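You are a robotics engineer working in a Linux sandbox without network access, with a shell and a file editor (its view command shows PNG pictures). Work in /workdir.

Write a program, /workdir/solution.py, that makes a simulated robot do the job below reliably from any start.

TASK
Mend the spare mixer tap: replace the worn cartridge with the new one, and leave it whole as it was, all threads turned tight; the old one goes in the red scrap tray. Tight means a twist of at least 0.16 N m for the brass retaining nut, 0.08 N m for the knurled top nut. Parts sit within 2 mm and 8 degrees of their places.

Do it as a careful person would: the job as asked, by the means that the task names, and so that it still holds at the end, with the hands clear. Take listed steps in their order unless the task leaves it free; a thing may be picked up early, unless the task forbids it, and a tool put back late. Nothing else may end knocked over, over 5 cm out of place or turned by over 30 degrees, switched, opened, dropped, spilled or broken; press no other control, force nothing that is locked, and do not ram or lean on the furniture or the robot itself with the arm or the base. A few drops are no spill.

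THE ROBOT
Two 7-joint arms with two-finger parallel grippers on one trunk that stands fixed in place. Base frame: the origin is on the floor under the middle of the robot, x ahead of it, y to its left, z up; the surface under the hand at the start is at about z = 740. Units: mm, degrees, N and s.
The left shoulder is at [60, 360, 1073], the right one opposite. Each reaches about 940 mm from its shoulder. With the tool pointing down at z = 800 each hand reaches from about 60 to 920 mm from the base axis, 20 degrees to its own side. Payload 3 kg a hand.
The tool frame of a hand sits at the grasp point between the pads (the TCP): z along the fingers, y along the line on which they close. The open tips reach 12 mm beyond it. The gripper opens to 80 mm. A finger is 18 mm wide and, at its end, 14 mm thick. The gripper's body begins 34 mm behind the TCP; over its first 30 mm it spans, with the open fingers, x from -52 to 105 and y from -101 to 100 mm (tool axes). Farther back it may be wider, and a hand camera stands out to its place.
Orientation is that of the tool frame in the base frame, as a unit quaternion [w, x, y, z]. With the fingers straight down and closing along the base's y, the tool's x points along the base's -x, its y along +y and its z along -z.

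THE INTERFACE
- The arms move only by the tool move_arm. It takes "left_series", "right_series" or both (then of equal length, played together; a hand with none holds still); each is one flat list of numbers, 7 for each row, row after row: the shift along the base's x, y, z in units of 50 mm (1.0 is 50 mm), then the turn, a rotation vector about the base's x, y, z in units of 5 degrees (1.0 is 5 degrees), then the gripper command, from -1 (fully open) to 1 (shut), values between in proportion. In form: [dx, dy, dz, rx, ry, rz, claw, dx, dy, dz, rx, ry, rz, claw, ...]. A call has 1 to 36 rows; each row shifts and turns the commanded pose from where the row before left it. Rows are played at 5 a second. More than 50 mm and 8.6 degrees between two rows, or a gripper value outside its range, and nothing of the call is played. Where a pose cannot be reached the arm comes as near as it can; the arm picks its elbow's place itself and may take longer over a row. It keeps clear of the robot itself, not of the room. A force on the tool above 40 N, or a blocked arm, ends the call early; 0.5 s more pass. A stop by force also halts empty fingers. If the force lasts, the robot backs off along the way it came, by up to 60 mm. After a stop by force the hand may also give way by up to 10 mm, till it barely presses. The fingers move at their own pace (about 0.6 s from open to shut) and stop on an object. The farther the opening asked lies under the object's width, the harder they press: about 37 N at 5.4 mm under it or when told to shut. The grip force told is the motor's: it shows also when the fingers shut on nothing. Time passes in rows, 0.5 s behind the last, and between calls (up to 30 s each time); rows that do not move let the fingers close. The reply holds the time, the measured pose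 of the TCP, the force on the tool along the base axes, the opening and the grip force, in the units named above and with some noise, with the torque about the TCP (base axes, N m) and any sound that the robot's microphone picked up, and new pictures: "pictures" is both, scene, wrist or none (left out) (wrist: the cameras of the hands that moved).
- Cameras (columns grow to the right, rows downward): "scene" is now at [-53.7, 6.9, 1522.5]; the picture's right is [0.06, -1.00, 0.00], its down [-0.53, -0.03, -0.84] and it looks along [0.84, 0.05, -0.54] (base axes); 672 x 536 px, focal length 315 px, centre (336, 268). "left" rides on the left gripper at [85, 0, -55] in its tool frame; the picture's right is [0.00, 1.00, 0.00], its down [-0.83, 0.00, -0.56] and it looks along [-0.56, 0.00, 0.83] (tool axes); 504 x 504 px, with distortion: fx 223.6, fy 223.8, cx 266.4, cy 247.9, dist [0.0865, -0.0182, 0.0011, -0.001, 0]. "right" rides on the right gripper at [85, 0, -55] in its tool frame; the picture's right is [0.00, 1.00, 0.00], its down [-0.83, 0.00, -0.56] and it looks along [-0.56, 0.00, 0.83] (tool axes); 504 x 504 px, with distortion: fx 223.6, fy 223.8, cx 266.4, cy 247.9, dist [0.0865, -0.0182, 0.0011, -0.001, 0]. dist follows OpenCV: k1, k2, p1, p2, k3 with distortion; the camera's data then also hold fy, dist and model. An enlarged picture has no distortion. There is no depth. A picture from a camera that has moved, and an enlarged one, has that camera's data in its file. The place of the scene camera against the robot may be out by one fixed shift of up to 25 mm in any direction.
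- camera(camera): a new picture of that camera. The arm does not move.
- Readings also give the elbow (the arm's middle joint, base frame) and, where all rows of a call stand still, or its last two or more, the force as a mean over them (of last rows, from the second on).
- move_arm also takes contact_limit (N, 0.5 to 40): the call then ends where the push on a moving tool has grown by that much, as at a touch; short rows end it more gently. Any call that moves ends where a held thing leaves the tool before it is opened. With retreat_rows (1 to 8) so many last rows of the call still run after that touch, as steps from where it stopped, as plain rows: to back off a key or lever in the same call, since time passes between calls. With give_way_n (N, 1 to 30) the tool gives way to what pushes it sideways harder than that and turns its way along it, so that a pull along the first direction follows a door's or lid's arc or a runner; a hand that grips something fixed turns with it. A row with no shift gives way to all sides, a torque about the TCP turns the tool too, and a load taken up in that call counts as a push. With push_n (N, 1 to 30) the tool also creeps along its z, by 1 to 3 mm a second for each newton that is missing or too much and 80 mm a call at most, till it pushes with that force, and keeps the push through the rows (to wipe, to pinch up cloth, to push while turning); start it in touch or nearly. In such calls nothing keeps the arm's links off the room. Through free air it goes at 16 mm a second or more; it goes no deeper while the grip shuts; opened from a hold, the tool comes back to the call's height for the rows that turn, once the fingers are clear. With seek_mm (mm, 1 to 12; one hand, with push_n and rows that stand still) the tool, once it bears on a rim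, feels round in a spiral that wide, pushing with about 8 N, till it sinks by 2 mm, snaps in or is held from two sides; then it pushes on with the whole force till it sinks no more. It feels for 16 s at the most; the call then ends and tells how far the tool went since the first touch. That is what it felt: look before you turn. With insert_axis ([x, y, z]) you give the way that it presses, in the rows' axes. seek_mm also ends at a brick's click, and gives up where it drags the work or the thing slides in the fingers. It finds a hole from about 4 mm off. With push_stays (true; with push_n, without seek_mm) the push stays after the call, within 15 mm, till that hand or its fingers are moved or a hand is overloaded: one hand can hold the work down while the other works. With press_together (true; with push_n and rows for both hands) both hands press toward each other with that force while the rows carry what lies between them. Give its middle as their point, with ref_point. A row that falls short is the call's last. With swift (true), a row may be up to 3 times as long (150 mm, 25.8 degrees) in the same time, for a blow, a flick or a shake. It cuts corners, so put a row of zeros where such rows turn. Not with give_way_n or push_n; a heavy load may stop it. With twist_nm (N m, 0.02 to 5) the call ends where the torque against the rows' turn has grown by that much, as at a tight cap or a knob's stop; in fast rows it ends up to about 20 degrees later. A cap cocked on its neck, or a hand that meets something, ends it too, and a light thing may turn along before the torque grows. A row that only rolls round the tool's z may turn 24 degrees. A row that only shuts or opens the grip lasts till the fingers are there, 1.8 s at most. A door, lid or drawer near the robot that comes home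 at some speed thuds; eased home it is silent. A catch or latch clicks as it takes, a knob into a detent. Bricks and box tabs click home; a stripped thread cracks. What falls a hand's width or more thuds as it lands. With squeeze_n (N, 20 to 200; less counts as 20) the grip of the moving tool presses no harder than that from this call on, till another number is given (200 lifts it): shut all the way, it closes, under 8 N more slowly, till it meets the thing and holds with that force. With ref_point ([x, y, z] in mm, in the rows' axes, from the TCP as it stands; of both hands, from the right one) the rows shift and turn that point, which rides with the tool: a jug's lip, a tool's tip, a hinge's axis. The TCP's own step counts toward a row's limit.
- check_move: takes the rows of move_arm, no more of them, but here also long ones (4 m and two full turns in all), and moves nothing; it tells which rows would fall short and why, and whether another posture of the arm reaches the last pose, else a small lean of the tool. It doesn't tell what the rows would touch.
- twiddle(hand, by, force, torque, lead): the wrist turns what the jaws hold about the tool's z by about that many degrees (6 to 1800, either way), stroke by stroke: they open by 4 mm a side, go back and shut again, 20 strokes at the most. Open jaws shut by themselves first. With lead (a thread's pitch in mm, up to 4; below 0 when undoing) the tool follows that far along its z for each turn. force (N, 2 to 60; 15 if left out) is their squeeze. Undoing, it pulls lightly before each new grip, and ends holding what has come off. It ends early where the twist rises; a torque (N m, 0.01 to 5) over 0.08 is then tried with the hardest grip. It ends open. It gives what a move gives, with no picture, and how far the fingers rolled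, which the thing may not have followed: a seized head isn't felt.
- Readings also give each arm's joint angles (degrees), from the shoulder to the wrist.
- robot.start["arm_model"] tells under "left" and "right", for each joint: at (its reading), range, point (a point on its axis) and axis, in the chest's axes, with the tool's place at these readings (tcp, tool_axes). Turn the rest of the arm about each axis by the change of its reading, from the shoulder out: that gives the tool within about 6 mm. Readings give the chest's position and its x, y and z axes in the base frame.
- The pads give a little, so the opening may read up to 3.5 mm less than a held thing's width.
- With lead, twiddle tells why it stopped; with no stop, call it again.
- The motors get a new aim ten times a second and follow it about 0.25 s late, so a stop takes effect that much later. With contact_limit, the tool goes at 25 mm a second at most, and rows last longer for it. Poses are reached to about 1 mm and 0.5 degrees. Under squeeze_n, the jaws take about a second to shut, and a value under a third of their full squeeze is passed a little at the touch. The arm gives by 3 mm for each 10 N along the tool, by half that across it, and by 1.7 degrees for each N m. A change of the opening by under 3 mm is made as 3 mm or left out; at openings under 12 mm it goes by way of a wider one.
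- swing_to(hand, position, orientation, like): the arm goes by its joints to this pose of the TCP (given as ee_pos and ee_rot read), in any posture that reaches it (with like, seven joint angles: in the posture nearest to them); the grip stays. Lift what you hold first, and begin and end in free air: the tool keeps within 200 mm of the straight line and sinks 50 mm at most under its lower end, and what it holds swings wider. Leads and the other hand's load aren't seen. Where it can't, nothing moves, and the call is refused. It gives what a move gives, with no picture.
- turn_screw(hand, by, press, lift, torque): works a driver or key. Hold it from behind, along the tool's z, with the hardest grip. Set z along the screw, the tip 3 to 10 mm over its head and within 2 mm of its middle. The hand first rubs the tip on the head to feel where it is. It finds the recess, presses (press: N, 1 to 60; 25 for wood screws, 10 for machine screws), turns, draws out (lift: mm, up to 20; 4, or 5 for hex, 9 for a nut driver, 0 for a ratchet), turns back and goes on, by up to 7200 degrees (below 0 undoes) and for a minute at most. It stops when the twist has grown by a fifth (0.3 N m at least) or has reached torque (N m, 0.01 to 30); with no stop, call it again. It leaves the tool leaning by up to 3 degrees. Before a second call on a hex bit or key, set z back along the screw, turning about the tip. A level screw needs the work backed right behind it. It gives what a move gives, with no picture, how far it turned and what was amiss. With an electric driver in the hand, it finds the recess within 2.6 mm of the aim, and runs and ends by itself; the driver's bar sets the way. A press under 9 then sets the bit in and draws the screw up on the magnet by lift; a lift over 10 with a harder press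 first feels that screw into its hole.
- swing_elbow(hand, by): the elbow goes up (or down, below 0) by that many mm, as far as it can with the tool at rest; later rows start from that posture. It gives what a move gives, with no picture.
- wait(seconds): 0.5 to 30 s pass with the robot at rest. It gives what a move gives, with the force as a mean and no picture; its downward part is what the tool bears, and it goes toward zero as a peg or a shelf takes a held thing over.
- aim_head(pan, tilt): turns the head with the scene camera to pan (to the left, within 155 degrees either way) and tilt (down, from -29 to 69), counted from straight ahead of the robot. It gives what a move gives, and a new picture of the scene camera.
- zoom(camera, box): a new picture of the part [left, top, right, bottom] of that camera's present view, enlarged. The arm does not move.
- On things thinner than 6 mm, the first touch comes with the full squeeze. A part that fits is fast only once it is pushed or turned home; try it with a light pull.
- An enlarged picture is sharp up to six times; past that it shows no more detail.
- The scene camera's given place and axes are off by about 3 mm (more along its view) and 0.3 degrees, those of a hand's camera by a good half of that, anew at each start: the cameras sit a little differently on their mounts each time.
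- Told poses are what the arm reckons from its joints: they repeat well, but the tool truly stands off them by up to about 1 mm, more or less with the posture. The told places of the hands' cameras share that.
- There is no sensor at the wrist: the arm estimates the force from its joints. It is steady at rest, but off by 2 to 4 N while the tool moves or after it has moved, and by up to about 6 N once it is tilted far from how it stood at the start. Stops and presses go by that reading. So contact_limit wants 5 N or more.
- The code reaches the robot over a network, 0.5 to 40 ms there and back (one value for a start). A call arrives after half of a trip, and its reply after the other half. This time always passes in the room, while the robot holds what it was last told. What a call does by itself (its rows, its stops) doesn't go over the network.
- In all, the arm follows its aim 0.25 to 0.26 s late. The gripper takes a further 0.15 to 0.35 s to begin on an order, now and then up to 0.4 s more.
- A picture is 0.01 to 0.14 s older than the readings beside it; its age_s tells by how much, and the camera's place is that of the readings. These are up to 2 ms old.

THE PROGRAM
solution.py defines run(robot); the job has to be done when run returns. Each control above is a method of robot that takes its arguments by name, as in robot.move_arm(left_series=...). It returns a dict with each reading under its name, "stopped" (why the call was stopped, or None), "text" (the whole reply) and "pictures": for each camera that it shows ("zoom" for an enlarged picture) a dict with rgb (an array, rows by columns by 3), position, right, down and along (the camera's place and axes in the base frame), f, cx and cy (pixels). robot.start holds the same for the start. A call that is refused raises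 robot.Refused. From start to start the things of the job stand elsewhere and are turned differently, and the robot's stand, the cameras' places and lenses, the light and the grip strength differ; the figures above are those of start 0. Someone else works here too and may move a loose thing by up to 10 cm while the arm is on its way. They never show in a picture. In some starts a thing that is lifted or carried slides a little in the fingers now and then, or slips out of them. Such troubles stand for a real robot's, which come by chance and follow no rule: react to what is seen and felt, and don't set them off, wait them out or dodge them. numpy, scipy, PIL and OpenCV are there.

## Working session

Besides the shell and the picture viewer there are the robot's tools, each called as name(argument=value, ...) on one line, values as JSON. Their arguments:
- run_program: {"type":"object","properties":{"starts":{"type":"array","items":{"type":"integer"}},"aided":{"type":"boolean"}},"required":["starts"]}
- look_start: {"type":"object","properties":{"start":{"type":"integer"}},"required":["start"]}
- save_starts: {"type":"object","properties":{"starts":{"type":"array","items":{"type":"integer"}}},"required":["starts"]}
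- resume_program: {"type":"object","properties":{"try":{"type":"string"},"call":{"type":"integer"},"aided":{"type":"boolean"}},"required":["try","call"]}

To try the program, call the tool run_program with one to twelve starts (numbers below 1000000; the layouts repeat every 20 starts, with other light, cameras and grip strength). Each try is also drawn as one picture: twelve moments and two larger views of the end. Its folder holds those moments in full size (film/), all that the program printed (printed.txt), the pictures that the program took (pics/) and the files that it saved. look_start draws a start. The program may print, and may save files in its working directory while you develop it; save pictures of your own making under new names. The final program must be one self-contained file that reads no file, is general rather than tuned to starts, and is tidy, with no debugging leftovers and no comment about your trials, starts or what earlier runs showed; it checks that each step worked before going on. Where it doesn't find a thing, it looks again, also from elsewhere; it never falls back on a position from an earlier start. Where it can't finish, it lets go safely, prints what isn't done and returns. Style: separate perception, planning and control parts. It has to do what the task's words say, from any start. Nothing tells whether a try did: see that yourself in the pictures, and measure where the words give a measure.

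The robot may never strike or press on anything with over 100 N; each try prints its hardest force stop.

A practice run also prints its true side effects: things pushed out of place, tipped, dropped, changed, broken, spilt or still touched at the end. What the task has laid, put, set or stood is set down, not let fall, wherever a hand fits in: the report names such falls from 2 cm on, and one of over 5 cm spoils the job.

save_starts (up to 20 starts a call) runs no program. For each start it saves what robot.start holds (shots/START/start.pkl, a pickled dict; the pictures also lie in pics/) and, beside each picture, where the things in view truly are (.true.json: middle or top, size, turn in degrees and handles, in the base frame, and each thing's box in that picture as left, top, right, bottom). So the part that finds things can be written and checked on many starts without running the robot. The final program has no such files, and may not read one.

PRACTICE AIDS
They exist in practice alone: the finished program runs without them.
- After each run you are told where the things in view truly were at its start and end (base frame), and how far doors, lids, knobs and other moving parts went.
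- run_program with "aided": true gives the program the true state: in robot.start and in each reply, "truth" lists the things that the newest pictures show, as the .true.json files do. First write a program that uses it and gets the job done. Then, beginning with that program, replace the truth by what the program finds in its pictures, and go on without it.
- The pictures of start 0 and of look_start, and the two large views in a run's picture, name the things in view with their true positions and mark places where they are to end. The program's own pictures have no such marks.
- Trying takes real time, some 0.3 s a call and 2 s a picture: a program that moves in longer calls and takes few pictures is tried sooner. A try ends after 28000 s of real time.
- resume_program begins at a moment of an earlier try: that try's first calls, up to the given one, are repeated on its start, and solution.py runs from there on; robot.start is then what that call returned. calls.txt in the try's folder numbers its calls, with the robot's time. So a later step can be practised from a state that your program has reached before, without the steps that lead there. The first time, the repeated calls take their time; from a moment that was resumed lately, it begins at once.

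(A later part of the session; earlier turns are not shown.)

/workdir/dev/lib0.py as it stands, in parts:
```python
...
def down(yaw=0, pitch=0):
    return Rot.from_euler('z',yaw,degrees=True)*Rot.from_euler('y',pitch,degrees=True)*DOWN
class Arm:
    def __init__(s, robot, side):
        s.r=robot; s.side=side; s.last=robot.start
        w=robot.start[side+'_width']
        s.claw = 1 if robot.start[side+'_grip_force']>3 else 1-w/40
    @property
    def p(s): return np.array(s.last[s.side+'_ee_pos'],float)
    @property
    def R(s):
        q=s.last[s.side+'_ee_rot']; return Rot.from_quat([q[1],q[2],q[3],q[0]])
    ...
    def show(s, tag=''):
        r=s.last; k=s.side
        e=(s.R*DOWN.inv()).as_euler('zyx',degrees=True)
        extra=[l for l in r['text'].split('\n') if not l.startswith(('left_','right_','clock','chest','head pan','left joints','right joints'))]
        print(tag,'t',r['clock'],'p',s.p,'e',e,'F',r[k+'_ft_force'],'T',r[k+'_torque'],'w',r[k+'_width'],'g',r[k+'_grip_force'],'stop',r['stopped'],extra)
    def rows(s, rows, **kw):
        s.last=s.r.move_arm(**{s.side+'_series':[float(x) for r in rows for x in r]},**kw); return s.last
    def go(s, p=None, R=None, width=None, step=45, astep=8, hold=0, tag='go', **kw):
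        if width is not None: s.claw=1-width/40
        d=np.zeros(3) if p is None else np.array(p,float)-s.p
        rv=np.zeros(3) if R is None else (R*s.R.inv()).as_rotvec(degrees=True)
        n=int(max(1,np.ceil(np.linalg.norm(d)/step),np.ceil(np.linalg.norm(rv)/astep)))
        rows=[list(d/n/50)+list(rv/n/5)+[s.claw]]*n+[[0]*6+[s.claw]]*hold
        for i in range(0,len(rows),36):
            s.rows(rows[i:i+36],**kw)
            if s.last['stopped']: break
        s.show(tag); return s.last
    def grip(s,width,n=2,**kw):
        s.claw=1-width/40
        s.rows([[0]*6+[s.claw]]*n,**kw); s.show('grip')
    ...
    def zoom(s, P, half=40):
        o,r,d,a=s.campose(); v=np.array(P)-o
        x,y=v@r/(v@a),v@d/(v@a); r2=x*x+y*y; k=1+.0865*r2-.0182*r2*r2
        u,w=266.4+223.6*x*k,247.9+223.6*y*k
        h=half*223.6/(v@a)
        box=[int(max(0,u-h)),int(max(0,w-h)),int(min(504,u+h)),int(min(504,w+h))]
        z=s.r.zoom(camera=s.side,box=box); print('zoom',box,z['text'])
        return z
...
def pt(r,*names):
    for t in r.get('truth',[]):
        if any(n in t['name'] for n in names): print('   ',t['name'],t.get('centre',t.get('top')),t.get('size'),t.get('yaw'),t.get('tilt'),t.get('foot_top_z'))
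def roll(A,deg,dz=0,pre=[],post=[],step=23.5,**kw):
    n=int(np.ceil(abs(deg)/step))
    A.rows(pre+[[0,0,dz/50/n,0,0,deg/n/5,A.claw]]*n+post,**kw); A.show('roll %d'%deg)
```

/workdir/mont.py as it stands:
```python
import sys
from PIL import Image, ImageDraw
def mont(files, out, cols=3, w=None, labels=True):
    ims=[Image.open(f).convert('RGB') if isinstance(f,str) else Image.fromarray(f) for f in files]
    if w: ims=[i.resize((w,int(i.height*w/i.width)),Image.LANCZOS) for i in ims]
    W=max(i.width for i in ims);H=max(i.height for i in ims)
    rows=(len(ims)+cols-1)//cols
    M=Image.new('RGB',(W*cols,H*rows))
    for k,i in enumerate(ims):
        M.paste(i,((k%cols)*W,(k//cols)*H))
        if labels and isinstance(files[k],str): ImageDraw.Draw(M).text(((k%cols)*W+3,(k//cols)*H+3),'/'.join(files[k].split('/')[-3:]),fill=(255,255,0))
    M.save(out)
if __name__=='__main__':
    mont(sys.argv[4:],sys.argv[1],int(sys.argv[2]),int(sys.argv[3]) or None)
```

resume_program(try="004_start0", call=20, aided=true)

```text
start 0: the program ran to its end; ended at 149 s after 12 calls; force stops 0; side effects: bt knob is still touched; picture: runs/005_start0/film.png
truly, at the start (base frame, mm): spare mixer tap middle [813.0, 119.0, 803.0], turned -93.0 degrees; new cartridge middle [839.0, 378.0, 785.0], turned -93.0 degrees; tap lever middle [792.0, 120.0, 897.0], turned -93.0 degrees; dome cover middle [824.0, 118.0, 877.0], turned -93.0 degrees; knurled top nut middle [824.0, 118.0, 907.0], turned -93.0 degrees; red scrap tray top [823.0, -185.0, 743.0], turned -68.0 degrees
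truly, at the end (base frame, mm): spare mixer tap middle [813.0, 119.0, 803.0], turned -93.0 degrees; new cartridge middle [839.0, 378.0, 785.0], turned -93.0 degrees; tap lever middle [792.0, 121.0, 896.0], turned -94.0 degrees; dome cover middle [824.0, 118.0, 877.0], turned -93.0 degrees; knurled top nut middle [824.0, 118.0, 914.0], turned 133.0 degrees; red scrap tray top [823.0, -185.0, 743.0], turned -68.0 degrees; leaflet middle [1048.0, 106.0, 872.0], turned -93.0 degrees; spares tray middle [839.0, 378.0, 748.0], turned -93.0 degrees; scrap tray middle [823.0, -185.0, 752.0], turned -68.0 degrees
roll -210 t 130.9 p [824.6 118.5 917.2] e [149.84  -0.22  -0.06] F [0.7, 0.6, -1.0] T [-0.12, -0.2, 0.17] w 35.3 g 0.1 stop None []
grip t 132.4 p [824.5 118.4 917. ] e [149.84  -0.25   0.05] F [0.8, 0.3, -0.9] T [-0.03, -0.14, 0.25] w 22.3 g 17.6 stop None []
roll 300 t 136.3 p [824.2 118.2 917.6] e [90.   -0.16 -0.  ] F [-0.2, -0.3, -2.1] T [0.02, -0.12, 0.17] w 22.3 g 17.7 stop None []
pull t 137.0 p [824.3 118.2 917.6] e [90.   -0.16 -0.  ] F [-0.5, -0.6, -6.4] T [0.01, -0.12, 0.17] w 22.3 g 17.3 stop None []
zoom [201, 255, 332, 387] 3.87 times; it has an f, cx and cy of its own
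    tap lever [792.0, 121.0, 896.0] [42.0, 106.0, 23.0] -94.0 5 [879.0, 912.0]
    knurled top nut [824.0, 118.0, 910.0] [23.0, 23.0, 14.0] -166.0 0 [903.0, 917.0]
back t 137.8 p [824.3 118.2 917.6] e [90.   -0.16 -0.  ] F [-2.0, -0.1, -4.8] T [0.03, -0.09, 0.15] w 22.3 g 17.5 stop None []
grip t 140.5 p [824.1 118.3 916.5] e [90.   -0.32 -0.  ] F [-0.2, 0.9, 0.9] T [-0.18, -0.05, 0.44] w 34.4 g 0.1 stop None []
wall 33.551992654800415
roll -300 t 143.6 p [824.9 117.5 918.7] e [149.73   0.05   0.25] F [-0.6, -0.8, -0.5] T [0.11, -0.31, 0.03] w 34.4 g 0.1 stop None []
grip t 145.1 p [824.5 118.2 917.9] e [150.34   0.08   0.14] F [-0.4, -0.6, -0.4] T [0.14, 0.12, 0.33] w 22.6 g 18.3 stop None []
roll 300 t 148.3 p [824.3 118.1 920. ] e [90.16 -0.41 -0.08] F [0.6, -0.8, -1.4] T [0.11, 0.04, 0.25] w 22.6 g 18.0 stop None []
pull t 149.1 p [824.3 118.2 921.5] e [90.16 -0.32  0.16] F [1.2, 0.1, -2.1] T [-0.02, 0.17, 0.24] w 22.6 g 17.8 stop None []
zoom [203, 250, 331, 378] 3.96 times; it has an f, cx and cy of its own
    tap lever [792.0, 121.0, 896.0] [42.0, 106.0, 23.0] -94.0 5 [879.0, 912.0]
    knurled top nut [824.0, 118.0, 914.0] [23.0, 23.0, 14.0] 133.0 0 [907.0, 921.0]
```

```bash
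cd /workdir; d=$(ls -d runs/* | tail -1); echo $d; cut -c1-220 $d/printed.txt
```

```text
runs/005_start0
roll -210 t 130.9 p [824.6 118.5 917.2] e [149.84  -0.22  -0.06] F [0.7, 0.6, -1.0] T [-0.12, -0.2, 0.17] w 35.3 g 0.1 stop None []
grip t 132.4 p [824.5 118.4 917. ] e [149.84  -0.25   0.05] F [0.8, 0.3, -0.9] T [-0.03, -0.14, 0.25] w 22.3 g 17.6 stop None []
roll 300 t 136.3 p [824.2 118.2 917.6] e [90.   -0.16 -0.  ] F [-0.2, -0.3, -2.1] T [0.02, -0.12, 0.17] w 22.3 g 17.7 stop None []
pull t 137.0 p [824.3 118.2 917.6] e [90.   -0.16 -0.  ] F [-0.5, -0.6, -6.4] T [0.01, -0.12, 0.17] w 22.3 g 17.3 stop None []
zoom [201, 255, 332, 387] 3.87 times; it has an f, cx and cy of its own
    tap lever [792.0, 121.0, 896.0] [42.0, 106.0, 23.0] -94.0 5 [879.0, 912.0]
    knurled top nut [824.0, 118.0, 910.0] [23.0, 23.0, 14.0] -166.0 0 [903.0, 917.0]
back t 137.8 p [824.3 118.2 917.6] e [90.   -0.16 -0.  ] F [-2.0, -0.1, -4.8] T [0.03, -0.09, 0.15] w 22.3 g 17.5 stop None []
grip t 140.5 p [824.1 118.3 916.5] e [90.   -0.32 -0.  ] F [-0.2, 0.9, 0.9] T [-0.18, -0.05, 0.44] w 34.4 g 0.1 stop None []
wall 33.551992654800415
roll -300 t 143.6 p [824.9 117.5 918.7] e [149.73   0.05   0.25] F [-0.6, -0.8, -0.5] T [0.11, -0.31, 0.03] w 34.4 g 0.1 stop None []
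grip t 145.1 p [824.5 118.2 917.9] e [150.34   0.08   0.14] F [-0.4, -0.6, -0.4] T [0.14, 0.12, 0.33] w 22.6 g 18.3 stop None []
roll 300 t 148.3 p [824.3 118.1 920. ] e [90.16 -0.41 -0.08] F [0.6, -0.8, -1.4] T [0.11, 0.04, 0.25] w 22.6 g 18.0 stop None []
pull t 149.1 p [824.3 118.2 921.5] e [90.16 -0.32  0.16] F [1.2, 0.1, -2.1] T [-0.02, 0.17, 0.24] w 22.6 g 17.8 stop None []
zoom [203, 250, 331, 378] 3.96 times; it has an f, cx and cy of its own
    tap lever [792.0, 121.0, 896.0] [42.0, 106.0, 23.0] -94.0 5 [879.0, 912.0]
    knurled top nut [824.0, 118.0, 914.0] [23.0, 23.0, 14.0] 133.0 0 [907.0, 921.0]
```

```bash
cd /workdir; python3 - <<'EOF'
s=open('dev/lib0.py').read()
s=s.replace("""        s.claw = 1 if robot.start[side+'_grip_force']>3 else 1-w/40
""","""        s.claw = 1 if robot.start[side+'_grip_force']>3 else 1-w/40
        s.cp=s.p; s.cR=s.R
""")
s=s.replace("""for x in r]},**kw); return s.last""","""for x in r]},**kw)
        for r in rows:
            s.cp=s.cp+np.array(r[:3])*50; s.cR=Rot.from_rotvec(np.array(r[3:6])*5,degrees=True)*s.cR
        if s.last['stopped'] or 'push_n' in kw:
            d=np.array(rows[0][:3],float)
            if 'push_n' in kw or np.linalg.norm(d)==0: s.cp=s.p; s.cR=s.R
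            else:
                d/=np.linalg.norm(d); s.cp=s.cp+d*((s.p-s.cp)@d)
        return s.last""")
s=s.replace("np.array(p,float)-s.p\n","np.array(p,float)-s.cp\n").replace("(R*s.R.inv()).as_rotvec","(R*s.cR.inv()).as_rotvec")
s=s.replace("'stop',r['stopped'],extra)","[e[:150] for e in extra])")
open('dev/lib0.py','w').write(s)
EOF
cat > dev/t1.py <<'EOF'
def run(robot):
    L=Arm(robot,'left'); A=np.array([824.2,118.2,739.]); z0=739
    up=lambda z: np.array([0,0,z])
    L.go(A+up(200)); roll(L,-90); L.go(R=down(0))
    pt(L.zoom(A+up(175),35),'nut','lever','cart')
    P=np.array([680,260,z0])
    L.go(P+up(200)); L.go(P+up(22)); L.go(P+up(10),step=1,contact_limit=5)
    L.grip(60,1); L.go(P+up(40)); pt(L.zoom(P+up(7),30),'nut')
    L.go(P+up(205)); L.go(A+up(205),down(-3)); pt(L.zoom(A+up(160),35),'lever','cart')
    L.go(A+up(159.5),step=15); L.grip(0,1,squeeze_n=40); pt(L.zoom(A+up(160),35),'lever','cart')
    L.go(A+up(200),step=5,contact_limit=30); pt(L.zoom(A+up(170),45),'lever','cart','tap')
    P=np.array([600,380,z0])
    L.go(P+up(200)); L.go(P+up(25)); L.go(P+up(8),step=1,contact_limit=5); pt(L.zoom(P+up(7),40),'lever')
    L.grip(65,1); L.go(P+up(60)); pt(L.zoom(P+[-30,0,7],70),'lever')
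    L.go(P+up(205)); L.go(A+up(205),down(-3)); pt(L.zoom(A+up(150),35),'dome','cart')
    L.go(A+up(141),step=15); L.grip(0,1,squeeze_n=30); pt(L.zoom(A+up(145),35),'dome','cart')
    L.go(A+up(200),step=5,contact_limit=30); pt(L.zoom(A+up(170),45),'dome','cart','tap','brass')
    P=np.array([600,480,z0])
    L.go(P+up(200)); L.go(P+up(25)); L.go(P+up(8),step=1,contact_limit=5); pt(L.zoom(P+up(7),40),'dome')
    L.grip(65,1); L.go(P+up(50)); pt(L.zoom(P+[0,0,7],40),'dome')
    L.go(P+up(205)); L.go(A+up(205),down(-3)); pt(L.zoom(A+up(145),35),'brass','cart')
    L.go(A+up(165)); pt(L.zoom(A+up(145),35),'brass','cart')
    L.go(A+[-40,0,165]); L.go(A+[-40,0,150],down(0,-40)); pt(L.zoom(A+up(145),35),'brass','cart')
    L.go(A+[-40,0,190],down(0))
EOF
cat dev/lib0.py dev/t1.py > solution.py
cat > last.sh <<'EOF'
#!/bin/bash
# usage: last.sh [cols] : prints the last run's log and makes a montage
cd /workdir; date; d=$(ls -d runs/* | tail -1); echo $d; cut -c1-${W:-200} $d/printed.txt | grep -v '^zoom'
python3 mont.py tmp/m.png ${1:-4} ${2:-0} $(ls $d/pics/*.png | grep -v 000_ )
tail -1 $d/calls.txt
EOF
chmod +x last.sh
```

```text
(no output)
```

resume_program(try="005_start0", call=32, aided=true)

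```text
start 0: the program ran to its end; ended at 212 s after 49 calls; force stops 0; side effects: none; picture: runs/006_start0/film.png
truly, at the start (base frame, mm): spare mixer tap middle [813.0, 119.0, 803.0], turned -93.0 degrees; new cartridge middle [839.0, 378.0, 785.0], turned -93.0 degrees; tap lever middle [792.0, 120.0, 897.0], turned -93.0 degrees; dome cover middle [824.0, 118.0, 877.0], turned -93.0 degrees; knurled top nut middle [824.0, 118.0, 907.0], turned -93.0 degrees; red scrap tray top [823.0, -185.0, 743.0], turned -68.0 degrees
truly, at the end (base frame, mm): spare mixer tap middle [813.0, 119.0, 803.0], turned -93.0 degrees; new cartridge middle [839.0, 378.0, 785.0], turned -93.0 degrees; tap lever middle [569.0, 382.0, 751.0], turned -94.0 degrees; brass retaining nut middle [824.0, 118.0, 870.0], turned -93.0 degrees; dome cover middle [600.0, 481.0, 748.0], turned -93.0 degrees; knurled top nut middle [680.0, 261.0, 746.0], turned 43.0 degrees; worn cartridge middle [824.0, 118.0, 867.0], turned -93.0 degrees; red scrap tray top [823.0, -185.0, 743.0], turned -68.0 degrees; leaflet middle [1048.0, 106.0, 872.0], turned -93.0 degrees; spares tray middle [839.0, 378.0, 748.0], turned -93.0 degrees; scrap tray middle [823.0, -185.0, 752.0], turned -68.0 degrees
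0.01] F [0.3, 1.0, 0.5] T [-0.29, -0.25, 0.18] w 48.0 g 29.7 []
go t 200.3 p [600.5 480.6 751.9] e [-2.98  0.23  0.01] F [0.9, -0.8, -0.6] T [0.02, 0.15, 0.18] w 48.0 g 29.2 ["stopped in row 16 (left hand): the force on the tool changed by as much as was asked; the commanded pose now lies on the row's line, as far along as t"]
zoom [173, 238, 356, 421] 2.79 times; it has an f, cx and cy of its own
    dome cover [600.0, 481.0, 749.0] [49.0, 49.0, 18.0] -93.0 0 [740.0, 758.0]
grip t 201.4 p [600.5 480.6 751.9] e [-2.98  0.23  0.01] F [0.9, -0.8, -0.6] T [0.02, 0.15, 0.18] w 65.1 g 0.1 []
go t 202.3 p [600.  480.1 789.2] e [-2.98  0.23  0.01] F [0.3, 0.9, -0.8] T [-0.01, -0.09, 0.18] w 65.1 g 0.1 []
zoom [196, 205, 335, 343] 3.66 times; it has an f, cx and cy of its own
    dome cover [600.0, 481.0, 748.0] [49.0, 49.0, 18.0] -93.0 0 [739.0, 757.0]
go t 203.7 p [599.8 480.2 943.3] e [-2.98  0.23  0.01] F [0.8, 0.5, -0.7] T [0.14, -0.07, 0.17] w 65.1 g 0.1 []
go t 206.4 p [824. 118. 945.] e [-2.98  0.11  0.  ] F [1.0, 1.1, 0.0] T [-0.3, 0.11, 0.14] w 65.1 g 0.0 []
zoom [212, 201, 321, 310] 4.65 times; it has an f, cx and cy of its own
    new cartridge [839.0, 378.0, 785.0] [35.0, 35.0, 82.0] -93.0 0 [744.0, 826.0]
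    brass retaining nut [824.0, 118.0, 870.0] [39.0, 44.0, 17.0] -93.0 0 [862.0, 879.0]
    worn cartridge [824.0, 118.0, 867.0] [35.0, 35.0, 82.0] -93.0 0 [825.0, 908.0]
go t 207.3 p [824.  119.  903.7] e [-2.98  0.23  0.01] F [0.8, 0.2, -0.2] T [-0.25, 0.09, 0.4] w 65.1 g 0.1 []
zoom [193, 235, 336, 377] 3.55 times; it has an f, cx and cy of its own
    new cartridge [839.0, 378.0, 785.0] [35.0, 35.0, 82.0] -93.0 0 [744.0, 826.0]
    brass retaining nut [824.0, 118.0, 870.0] [39.0, 44.0, 17.0] -93.0 0 [862.0, 879.0]
    worn cartridge [824.0, 118.0, 867.0] [35.0, 35.0, 82.0] -93.0 0 [825.0, 908.0]
go t 208.3 p [784.4 118.8 903.9] e [-2.98  0.23  0.01] F [0.8, 0.7, -0.9] T [-0.15, 0.08, 0.14] w 65.1 g 0.1 []
go t 210.2 p [784.3 117.8 889.4] e [ -0.14 -39.99  -0.05] F [0.1, 1.6, 1.4] T [-0.2, -0.15, 0.08] w 65.1 g 0.1 []
zoom [208, 265, 325, 383] 4.33 times; it has an f, cx and cy of its own
    new cartridge [839.0, 378.0, 785.0] [35.0, 35.0, 82.0] -93.0 0 [744.0, 826.0]
    brass retaining nut [824.0, 118.0, 870.0] [39.0, 44.0, 17.0] -93.0 0 [862.0, 879.0]
    worn cartridge [824.0, 118.0, 867.0] [35.0, 35.0, 82.0] -93.0 0 [825.0, 908.0]
go t 211.9 p [784.1 117.8 929.9] e [-0.12  0.34  0.23] F [0.4, 0.4, 0.3] T [-0.07, 0.06, 0.13] w 65.1 g 0.1 []
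```

```bash
cd /workdir; ./last.sh; tail -3 runs/005_start0/calls.txt
```

```text
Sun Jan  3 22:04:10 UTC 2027
runs/006_start0
go t 149.8 p [824.  119.1 938.2] e [90.16 -0.32  0.16] F [1.7, -0.3, -1.2] T [-0.11, 0.02, 0.41] w 22.6 g 17.7 []
roll -90 t 151.1 p [824.3 118.7 939.8] e [ 0.69 -0.12 -0.34] F [-0.1, 0.3, 0.0] T [-0.17, -0.24, 0.11] w 22.6 g 18.4 []
go t 151.8 p [824.  118.4 938.2] e [0.23 0.   0.23] F [1.2, 0.3, 0.1] T [-0.23, 0.02, 0.21] w 22.6 g 18.1 []
    new cartridge [839.0, 378.0, 785.0] [35.0, 35.0, 82.0] -93.0 0 [744.0, 826.0]
    tap lever [792.0, 121.0, 896.0] [42.0, 106.0, 23.0] -94.0 5 [879.0, 912.0]
    knurled top nut [824.0, 119.0, 930.0] [23.0, 23.0, 14.0] 44.0 1 [923.0, 937.0]
    worn cartridge [824.0, 118.0, 866.0] [35.0, 35.0, 82.0] -93.0 0 [825.0, 907.0]
go t 154.4 p [681.2 259.2 938.9] e [-0.23  0.11  0.23] F [0.3, 0.4, -0.3] T [-0.07, -0.06, 0.34] w 22.6 g 18.1 []
go t 156.5 p [680.  260.7 760.9] e [-0.23  0.11  0.23] F [0.5, -1.2, -1.9] T [0.36, 0.09, 0.2] w 22.6 g 18.0 []
go t 159.2 p [681.1 260.6 754. ] e [-0.23  0.11  0.23] F [1.3, 0.5, -0.6] T [-0.02, 0.05, 0.41] w 22.6 g 17.6 ["stopped in row 11 (left hand): the force on the tool changed by as much as was asked; th
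grip t 160.3 p [680.1 260.3 754.3] e [-0.23  0.11  0.23] F [1.1, 0.4, -0.2] T [0.12, 0.06, 0.46] w 59.5 g 0.1 []
go t 161.1 p [680.5 260.6 779.3] e [-0.23  0.11  0.23] F [0.9, 0.3, -0.6] T [0.01, 0.01, 0.07] w 59.5 g 0.2 []
    knurled top nut [680.0, 261.0, 746.0] [23.0, 23.0, 14.0] 43.0 0 [739.0, 753.0]
go t 162.5 p [680.7 260.6 943.2] e [-0.23  0.11  0.34] F [0.4, 0.5, -1.4] T [-0.27, -0.08, 0.24] w 59.5 g 0.1 []
go t 164.5 p [824.1 119.2 943.4] e [-2.98  0.23  0.01] F [-0.2, 0.7, -0.3] T [-0.06, -0.1, 0.25] w 59.5 g 0.1 []
    new cartridge [839.0, 378.0, 785.0] [35.0, 35.0, 82.0] -93.0 0 [744.0, 826.0]
    tap lever [792.0, 121.0, 896.0] [42.0, 106.0, 23.0] -94.0 5 [879.0, 912.0]
    worn cartridge [824.0, 118.0, 866.0] [35.0, 35.0, 82.0] -93.0 0 [825.0, 907.0]
go t 165.8 p [824.1 118.5 898.5] e [-2.98  0.23  0.01] F [-0.4, 1.2, 0.5] T [-0.28, -0.11, 0.31] w 59.5 g 0.2 []
grip t 167.6 p [824.2 118.5 898.5] e [-2.98  0.23  0.01] F [-0.4, 1.1, 0.5] T [-0.27, -0.12, 0.31] w 41.5 g 36.8 []
    new cartridge [839.0, 378.0, 785.0] [35.0, 35.0, 82.0] -93.0 0 [744.0, 826.0]
    tap lever [792.0, 120.0, 896.0] [42.0, 106.0, 23.0] -94.0 5 [879.0, 912.0]
    worn cartridge [824.0, 118.0, 867.0] [35.0, 35.0, 82.0] -93.0 0 [825.0, 908.0]
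go t 170.1 p [824.6 118.6 938.3] e [-2.98  0.23  0.01] F [-0.1, 0.6, -0.9] T [-0.16, -0.03, 0.13] w 41.5 g 36.4 []
    spare mixer tap [813.0, 119.0, 803.0] [160.0, 192.0, 128.0] -93.0 0 [739.0, 867.0]
    new cartridge [839.0, 378.0, 785.0] [35.0, 35.0, 82.0] -93.0 0 [744.0, 826.0]
    tap lever [792.0, 121.0, 935.0] [42.0, 106.0, 23.0] -94.0 5 [919.0, 952.0]
go t 173.3 p [601.2 379.4 938.5] e [-2.98  0.23  0.01] F [0.6, 1.2, -1.9] T [-0.17, -0.05, 0.3] w 41.5 g 37.1 []
go t 175.4 p [600.7 380.3 762.9] e [-2.98  0.23  0.01] F [0.3, -0.1, -0.4] T [0.12, -0.2, 0.39] w 41.5 g 36.9 []
go t 179.0 p [600.8 379.8 751.8] e [-2.98  0.23  0.01] F [-0.4, 0.3, -0.9] T [-0.1, -0.03, 0.4] w 41.5 g 37.4 ["stopped in row 16 (left hand): the force on the tool changed by as much as was asked; th
    tap lever [569.0, 382.0, 750.0] [42.0, 106.0, 23.0] -94.0 3 [736.0, 765.0]
grip t 180.1 p [600.9 379.8 751.8] e [-2.98  0.23  0.01] F [-0.3, 0.2, -0.9] T [-0.1, -0.03, 0.4] w 65.4 g 0.1 []
go t 181.1 p [600.3 380.2 799.3] e [-2.98  0.23  0.01] F [0.2, 0.3, -1.2] T [-0.19, -0.04, 0.12] w 65.4 g 0.1 []
    tap lever [569.0, 382.0, 751.0] [42.0, 106.0, 23.0] -94.0 0 [739.0, 763.0]
go t 182.4 p [600.2 380.4 943.7] e [-2.98  0.23  0.01] F [0.3, 1.8, -0.5] T [-0.35, -0.05, 0.35] w 65.4 g 0.2 []
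go t 185.0 p [823.8 118.2 943.5] e [-2.98  0.23  0.01] F [-0.8, 0.5, -0.6] T [-0.27, -0.08, 0.48] w 65.4 g 0.1 []
    new cartridge [839.0, 378.0, 785.0] [35.0, 35.0, 82.0] -93.0 0 [744.0, 826.0]
    dome cover [824.0, 118.0, 877.0] [49.0, 49.0, 18.0] -93.0 0 [868.0, 886.0]
    worn cartridge [824.0, 118.0, 867.0] [35.0, 35.0, 82.0] -93.0 0 [825.0, 908.0]
go t 186.5 p [824.6 118.2 880.1] e [-2.98  0.23  0.01] F [0.1, 0.5, 0.6] T [-0.16, -0.06, 0.26] w 65.4 g 0.1 []
grip t 188.0 p [824.6 118.3 879.7] e [-2.98  0.23  0.01] F [0.4, 0.6, 0.7] T [-0.1, 0.06, 0.23] w 48.0 g 29.6 []
    new cartridge [839.0, 378.0, 785.0] [35.0, 35.0, 82.0] -93.0 0 [744.0, 826.0]
    dome cover [824.0, 118.0, 877.0] [49.0, 49.0, 18.0] -93.0 0 [868.0, 886.0]
    worn cartridge [824.0, 118.0, 867.0] [35.0, 35.0, 82.0] -93.0 0 [825.0, 908.0]
go t 191.0 p [824.5 118.4 938.3] e [-2.98  0.23  0.01] F [0.5, 1.1, -0.7] T [-0.15, -0.07, 0.13] w 48.0 g 29.6 ['heard: pop']
    spare mixer tap [813.0, 119.0, 803.0] [160.0, 192.0, 128.0] -93.0 0 [739.0, 867.0]
    new cartridge [839.0, 378.0, 785.0] [35.0, 35.0, 82.0] -93.0 0 [744.0, 826.0]
    tap lever [569.0, 382.0, 751.0] [42.0, 106.0, 23.0] -94.0 0 [739.0, 763.0]
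    brass retaining nut [824.0, 118.0, 870.0] [39.0, 44.0, 17.0] -93.0 0 [862.0, 879.0]
    dome cover [824.0, 119.0, 935.0] [49.0, 49.0, 18.0] -93.0 0 [926.0, 944.0]
    worn cartridge [824.0, 118.0, 867.0] [35.0, 35.0, 82.0] -93.0 0 [825.0, 908.0]
go t 194.5 p [601.1 479.6 938.6] e [-2.98  0.23  0.01] F [-0.1, 0.2, -0.2] T [-0.05, -0.07, 0.32] w 48.0 g 29.6 []
go t 196.6 p [600.5 480.4 764.3] e [-2.98  0.23  0.01] F [0.3, 1.0, 0.5] T [-0.29, -0.25, 0.18] w 48.0 g 29.7 []
go t 200.3 p [600.5 480.6 751.9] e [-2.98  0.23  0.01] F [0.9, -0.8, -0.6] T [0.02, 0.15, 0.18] w 48.0 g 29.2 ["stopped in row 16 (left hand): the force on the tool changed by as much as was asked; th
    dome cover [600.0, 481.0, 749.0] [49.0, 49.0, 18.0] -93.0 0 [740.0, 758.0]
grip t 201.4 p [600.5 480.6 751.9] e [-2.98  0.23  0.01] F [0.9, -0.8, -0.6] T [0.02, 0.15, 0.18] w 65.1 g 0.1 []
go t 202.3 p [600.  480.1 789.2] e [-2.98  0.23  0.01] F [0.3, 0.9, -0.8] T [-0.01, -0.09, 0.18] w 65.1 g 0.1 []
    dome cover [600.0, 481.0, 748.0] [49.0, 49.0, 18.0] -93.0 0 [739.0, 757.0]
go t 203.7 p [599.8 480.2 943.3] e [-2.98  0.23  0.01] F [0.8, 0.5, -0.7] T [0.14, -0.07, 0.17] w 65.1 g 0.1 []
go t 206.4 p [824. 118. 945.] e [-2.98  0.11  0.  ] F [1.0, 1.1, 0.0] T [-0.3, 0.11, 0.14] w 65.1 g 0.0 []
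    new cartridge [839.0, 378.0, 785.0] [35.0, 35.0, 82.0] -93.0 0 [744.0, 826.0]
    brass retaining nut [824.0, 118.0, 870.0] [39.0, 44.0, 17.0] -93.0 0 [862.0, 879.0]
    worn cartridge [824.0, 118.0, 867.0] [35.0, 35.0, 82.0] -93.0 0 [825.0, 908.0]
go t 207.3 p [824.  119.  903.7] e [-2.98  0.23  0.01] F [0.8, 0.2, -0.2] T [-0.25, 0.09, 0.4] w 65.1 g 0.1 []
    new cartridge [839.0, 378.0, 785.0] [35.0, 35.0, 82.0] -93.0 0 [744.0, 826.0]
    brass retaining nut [824.0, 118.0, 870.0] [39.0, 44.0, 17.0] -93.0 0 [862.0, 879.0]
    worn cartridge [824.0, 118.0, 867.0] [35.0, 35.0, 82.0] -93.0 0 [825.0, 908.0]
go t 208.3 p [784.4 118.8 903.9] e [-2.98  0.23  0.01] F [0.8, 0.7, -0.9] T [-0.15, 0.08, 0.14] w 65.1 g 0.1 []
go t 210.2 p [784.3 117.8 889.4] e [ -0.14 -39.99  -0.05] F [0.1, 1.6, 1.4] T [-0.2, -0.15, 0.08] w 65.1 g 0.1 []
    new cartridge [839.0, 378.0, 785.0] [35.0, 35.0, 82.0] -93.0 0 [744.0, 826.0]
    brass retaining nut [824.0, 118.0, 870.0] [39.0, 44.0, 17.0] -93.0 0 [862.0, 879.0]
    worn cartridge [824.0, 118.0, 867.0] [35.0, 35.0, 82.0] -93.0 0 [825.0, 908.0]
go t 211.9 p [784.1 117.8 929.9] e [-0.12  0.34  0.23] F [0.4, 0.4, 0.3] T [-0.07, 0.06, 0.13] w 65.1 g 0.1 []
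81 211.9 s move_arm
30 148.3 s move_arm
31 149.1 s move_arm
32 149.1 s zoom
```

```bash
cd /workdir; python3 mont.py tmp/m.png 5 400 $(ls runs/006_start0/pics/*zoom.png)
```

```text
(no output)
```

View /workdir/tmp/m.png

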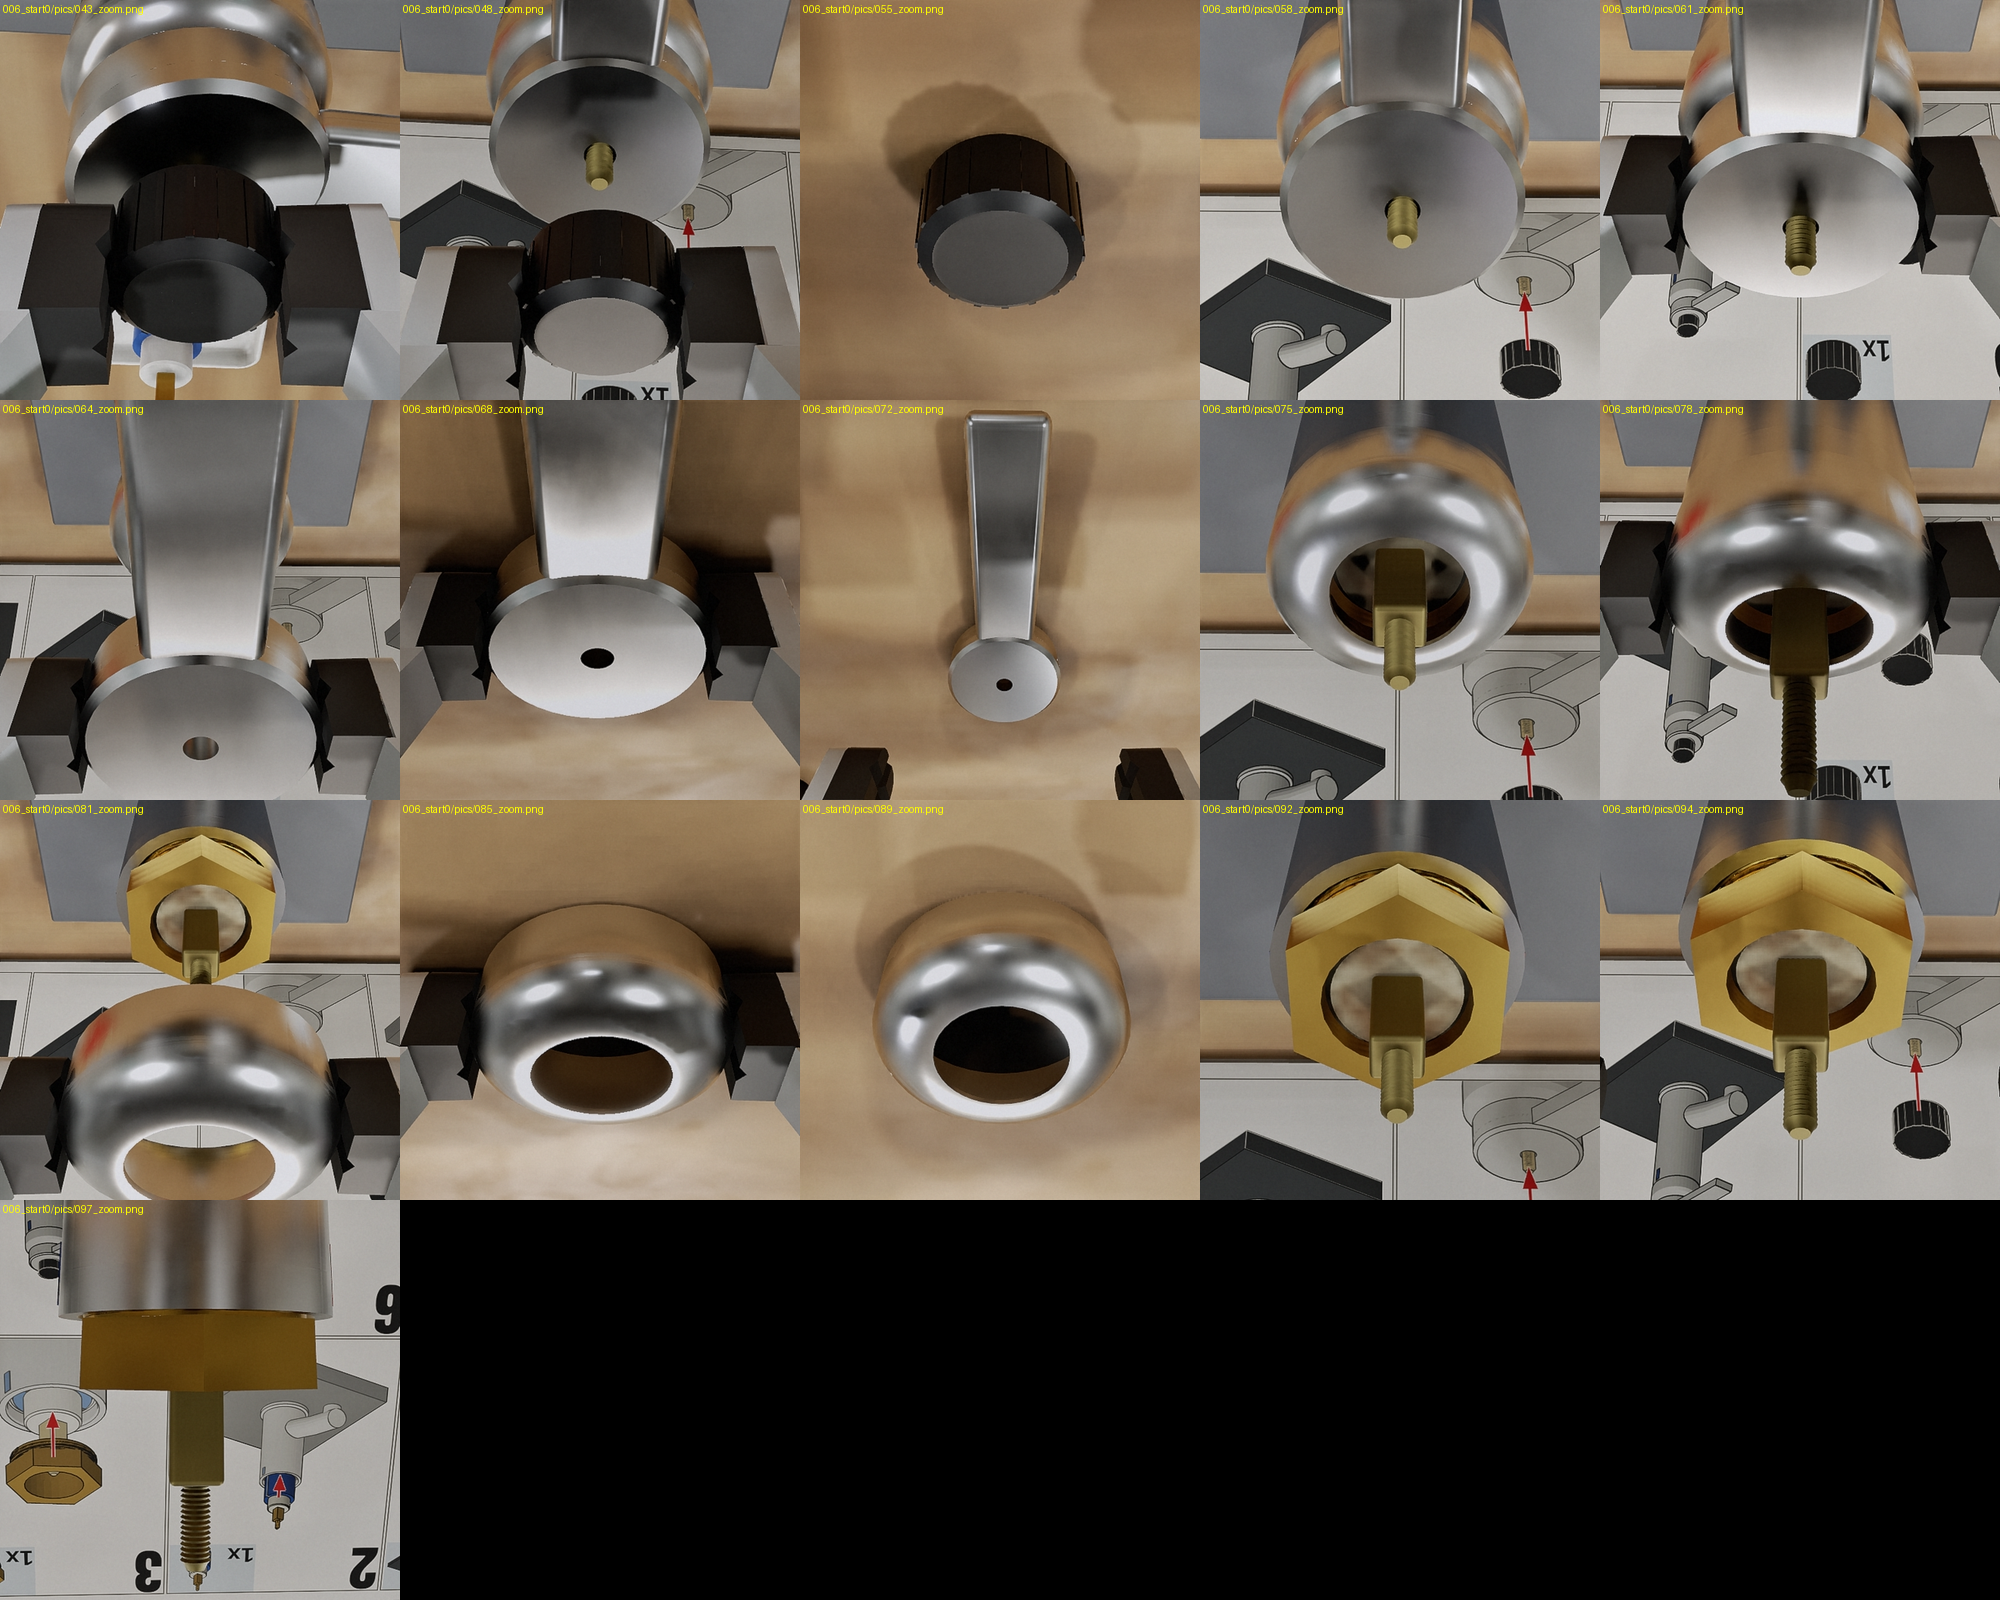

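```bash
cd /workdir; cat > dev/t1.py <<'EOF'
def run(robot):
    L=Arm(robot,'left'); A=np.array([824.0,118.0,739.]); z0=739
    up=lambda z: np.array([0,0,z])
    L.go(A+up(190),down(-3),width=56); L.go(A+up(141.7),step=15)
    for i in range(8):
        roll(L,-180 if i==0 else -240)
        L.grip(0,1,squeeze_n=40)
        if i==0:
            for k in range(4): roll(L,3,post=[[0]*6+[1]]*2); 
            roll(L,228,1.0)
        else: roll(L,240,1.0)
        L.rows([[0,0,3/50,0,0,0,1]]); L.show('pull')
        f=L.last['left_ft_force'][2]
        pt(L.zoom(A+up(140),30),'brass','worn','mixer')
        if f>-3.5: break
        L.rows([[0,0,-3/50,0,0,0,1]])
        L.grip(56,1)
    L.go(A+up(200),step=5,contact_limit=20); roll(L,-60); pt(L.zoom(A+up(160),45),'brass','worn')
    P=np.array([700,480,z0])
    L.go(P+up(200)); L.go(P+up(30)); L.go(P+up(8),step=1,contact_limit=5); pt(L.zoom(P+up(7),40),'brass')
    L.grip(65,1); L.go(P+up(50)); pt(L.zoom(P+[0,0,7],40),'brass')
    L.go(P+up(205)); L.go(A+up(205),down(-3),width=40); pt(L.zoom(A+up(145),35),'worn')
    L.go(A+up(142),step=15); L.grip(0,1,squeeze_n=40); pt(L.zoom(A+up(145),35),'worn')
    for k in range(5): L.go(A+up(144+2*k))
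    L.go(A+up(200),step=5,contact_limit=30); pt(L.zoom(A+up(170),50),'worn','mixer')
    L.go(A+[-60,0,200]); 
    R=Arm(robot,'right'); R.go(A+[-60,-120,150],down(90)*Rot.from_euler('y',0,degrees=True))
    R.go(A+[-60,-120,150],down(90,-50)); pt(R.zoom(A+[-60,0,175],60),'worn')
    R.go(A+[-160,-200,250],down(0))
    L.go(A+[-20,60,200]); pt(L.zoom(A+up(120),40),'worn')
EOF
cat dev/lib0.py dev/t1.py > solution.py
```

```text
(no output)
```

resume_program(try="006_start0", call=81, aided=true)

```text
start 0: the program ran to its end; ended at 290 s after 62 calls; force stops 2, the hardest at 80 N; side effects: none; picture: runs/007_start0/film.png
truly, at the start (base frame, mm): spare mixer tap middle [813.0, 119.0, 803.0], turned -93.0 degrees; new cartridge middle [839.0, 378.0, 785.0], turned -93.0 degrees; tap lever middle [792.0, 120.0, 897.0], turned -93.0 degrees; dome cover middle [824.0, 118.0, 877.0], turned -93.0 degrees; knurled top nut middle [824.0, 118.0, 907.0], turned -93.0 degrees; red scrap tray top [823.0, -185.0, 743.0], turned -68.0 degrees
truly, at the end (base frame, mm): spare mixer tap middle [696.0, 478.0, 809.0], turned -85.0 degrees; new cartridge middle [847.0, 452.0, 785.0], turned -102.0 degrees; tap lever middle [569.0, 382.0, 751.0], turned -94.0 degrees; dome cover middle [505.0, 480.0, 748.0], turned -101.0 degrees; knurled top nut middle [680.0, 261.0, 746.0], turned 43.0 degrees; red scrap tray top [823.0, -185.0, 743.0], turned -68.0 degrees; leaflet middle [1048.0, 106.0, 872.0], turned -93.0 degrees; spares tray middle [846.0, 452.0, 748.0], turned -91.0 degrees; scrap tray middle [823.0, -185.0, 752.0], turned -68.0 degrees
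-0.1] T [-0.11, -0.07, 0.32] w 40.6 g 0.1 ['stops so far: 2, the hardest at 80 N']
grip t 272.6 p [828.4 121.7 879.9] e [-2.64 -0.68 -0.36] F [-0.2, 0.3, -0.2] T [-0.08, -0.01, 0.25] w 0.0 g 25.1 ['stops so far: 2, the hardest at 80 N']
zoom [166, 257, 345, 436] 2.85 times; it has an f, cx and cy of its own
go t 273.4 p [828.4 121.9 882.1] e [-2.64 -0.68 -0.36] F [0.4, 0.6, -0.5] T [-0.21, 0.09, 0.12] w 0.0 g 25.3 ['stops so far: 2, the hardest at 80 N']
go t 274.1 p [828.4 121.7 884.2] e [-2.64 -0.68 -0.36] F [-0.3, 0.9, -0.4] T [-0.24, 0.04, 0.07] w 0.0 g 26.1 ['stops so far: 2, the hardest at 80 N']
go t 274.8 p [828.5 121.9 886.2] e [-2.64 -0.68 -0.36] F [1.0, 0.3, -0.3] T [-0.12, 0.27, 0.11] w 0.0 g 25.7 ['stops so far: 2, the hardest at 80 N']
go t 275.5 p [828.4 122.  888.8] e [-2.64 -0.68 -0.36] F [1.4, -0.5, 0.0] T [-0.01, 0.03, -0.01] w 0.0 g 25.6 ['stops so far: 2, the hardest at 80 N']
go t 276.2 p [828.3 122.2 889.5] e [-2.64 -0.68 -0.36] F [1.2, -1.0, 0.1] T [-0.1, 0.1, 0.07] w 0.0 g 25.5 ['stops so far: 2, the hardest at 80 N']
go t 278.7 p [828.9 121.9 938.1] e [-2.64 -0.68 -0.36] F [0.9, 1.0, -0.8] T [-0.28, 0.23, 0.16] w 0.0 g 25.4 ['stops so far: 2, the hardest at 80 N']
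zoom [160, 187, 356, 382] 2.62 times; it has an f, cx and cy of its own
    spare mixer tap [696.0, 478.0, 809.0] [160.0, 192.0, 128.0] -85.0 5 [737.0, 882.0]
go t 280.6 p [769.3 122.2 938.2] e [-2.64 -0.68 -0.36] F [-0.5, 0.0, -0.6] T [-0.2, -0.2, 0.24] w 0.0 g 25.4 ['stops so far: 2, the hardest at 80 N']
go t 284.4 p [737.  -20.6 914.7] e [80.19 -0.73  0.91] F [-4.0, -4.4, 3.4] T [0.38, -0.27, -0.03] w 80.0 g 0.2 ['right hand out of reach, approached as far as the arm can: row 11 (row 11: the arm would meet the other arm; short by 10.0 mm and 2.0 degrees)', 'stops so far: 2, the hardest at 80 N']
go t 286.3 p [735.  -16.4 914.8] e [80.02 -0.28 50.09] F [0.1, 0.5, -2.4] T [0.28, 0.02, -0.1] w 80.0 g 0.0 ['stops so far: 2, the hardest at 80 N']
zoom [194, 243, 311, 360] 4.34 times; it has an f, cx and cy of its own
    worn cartridge [701.0, 478.0, 873.0] [35.0, 35.0, 82.0] -85.0 5 [831.0, 916.0]
go t 289.5 p [ 634.4  -98.2 1014.1] e [-10.44  -0.11  -0.01] F [-0.5, 3.0, 0.2] T [-0.34, 0.18, 0.03] w 80.0 g 0.1 ['stops so far: 2, the hardest at 80 N']
go t 290.4 p [809.6 181.1 938.8] e [-2.64 -0.56 -0.47] F [0.1, -1.1, -0.6] T [-0.06, -0.12, 0.17] w 0.0 g 25.5 ['stops so far: 2, the hardest at 80 N']
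zoom [130, 205, 236, 311] 4.79 times; it has an f, cx and cy of its own
```

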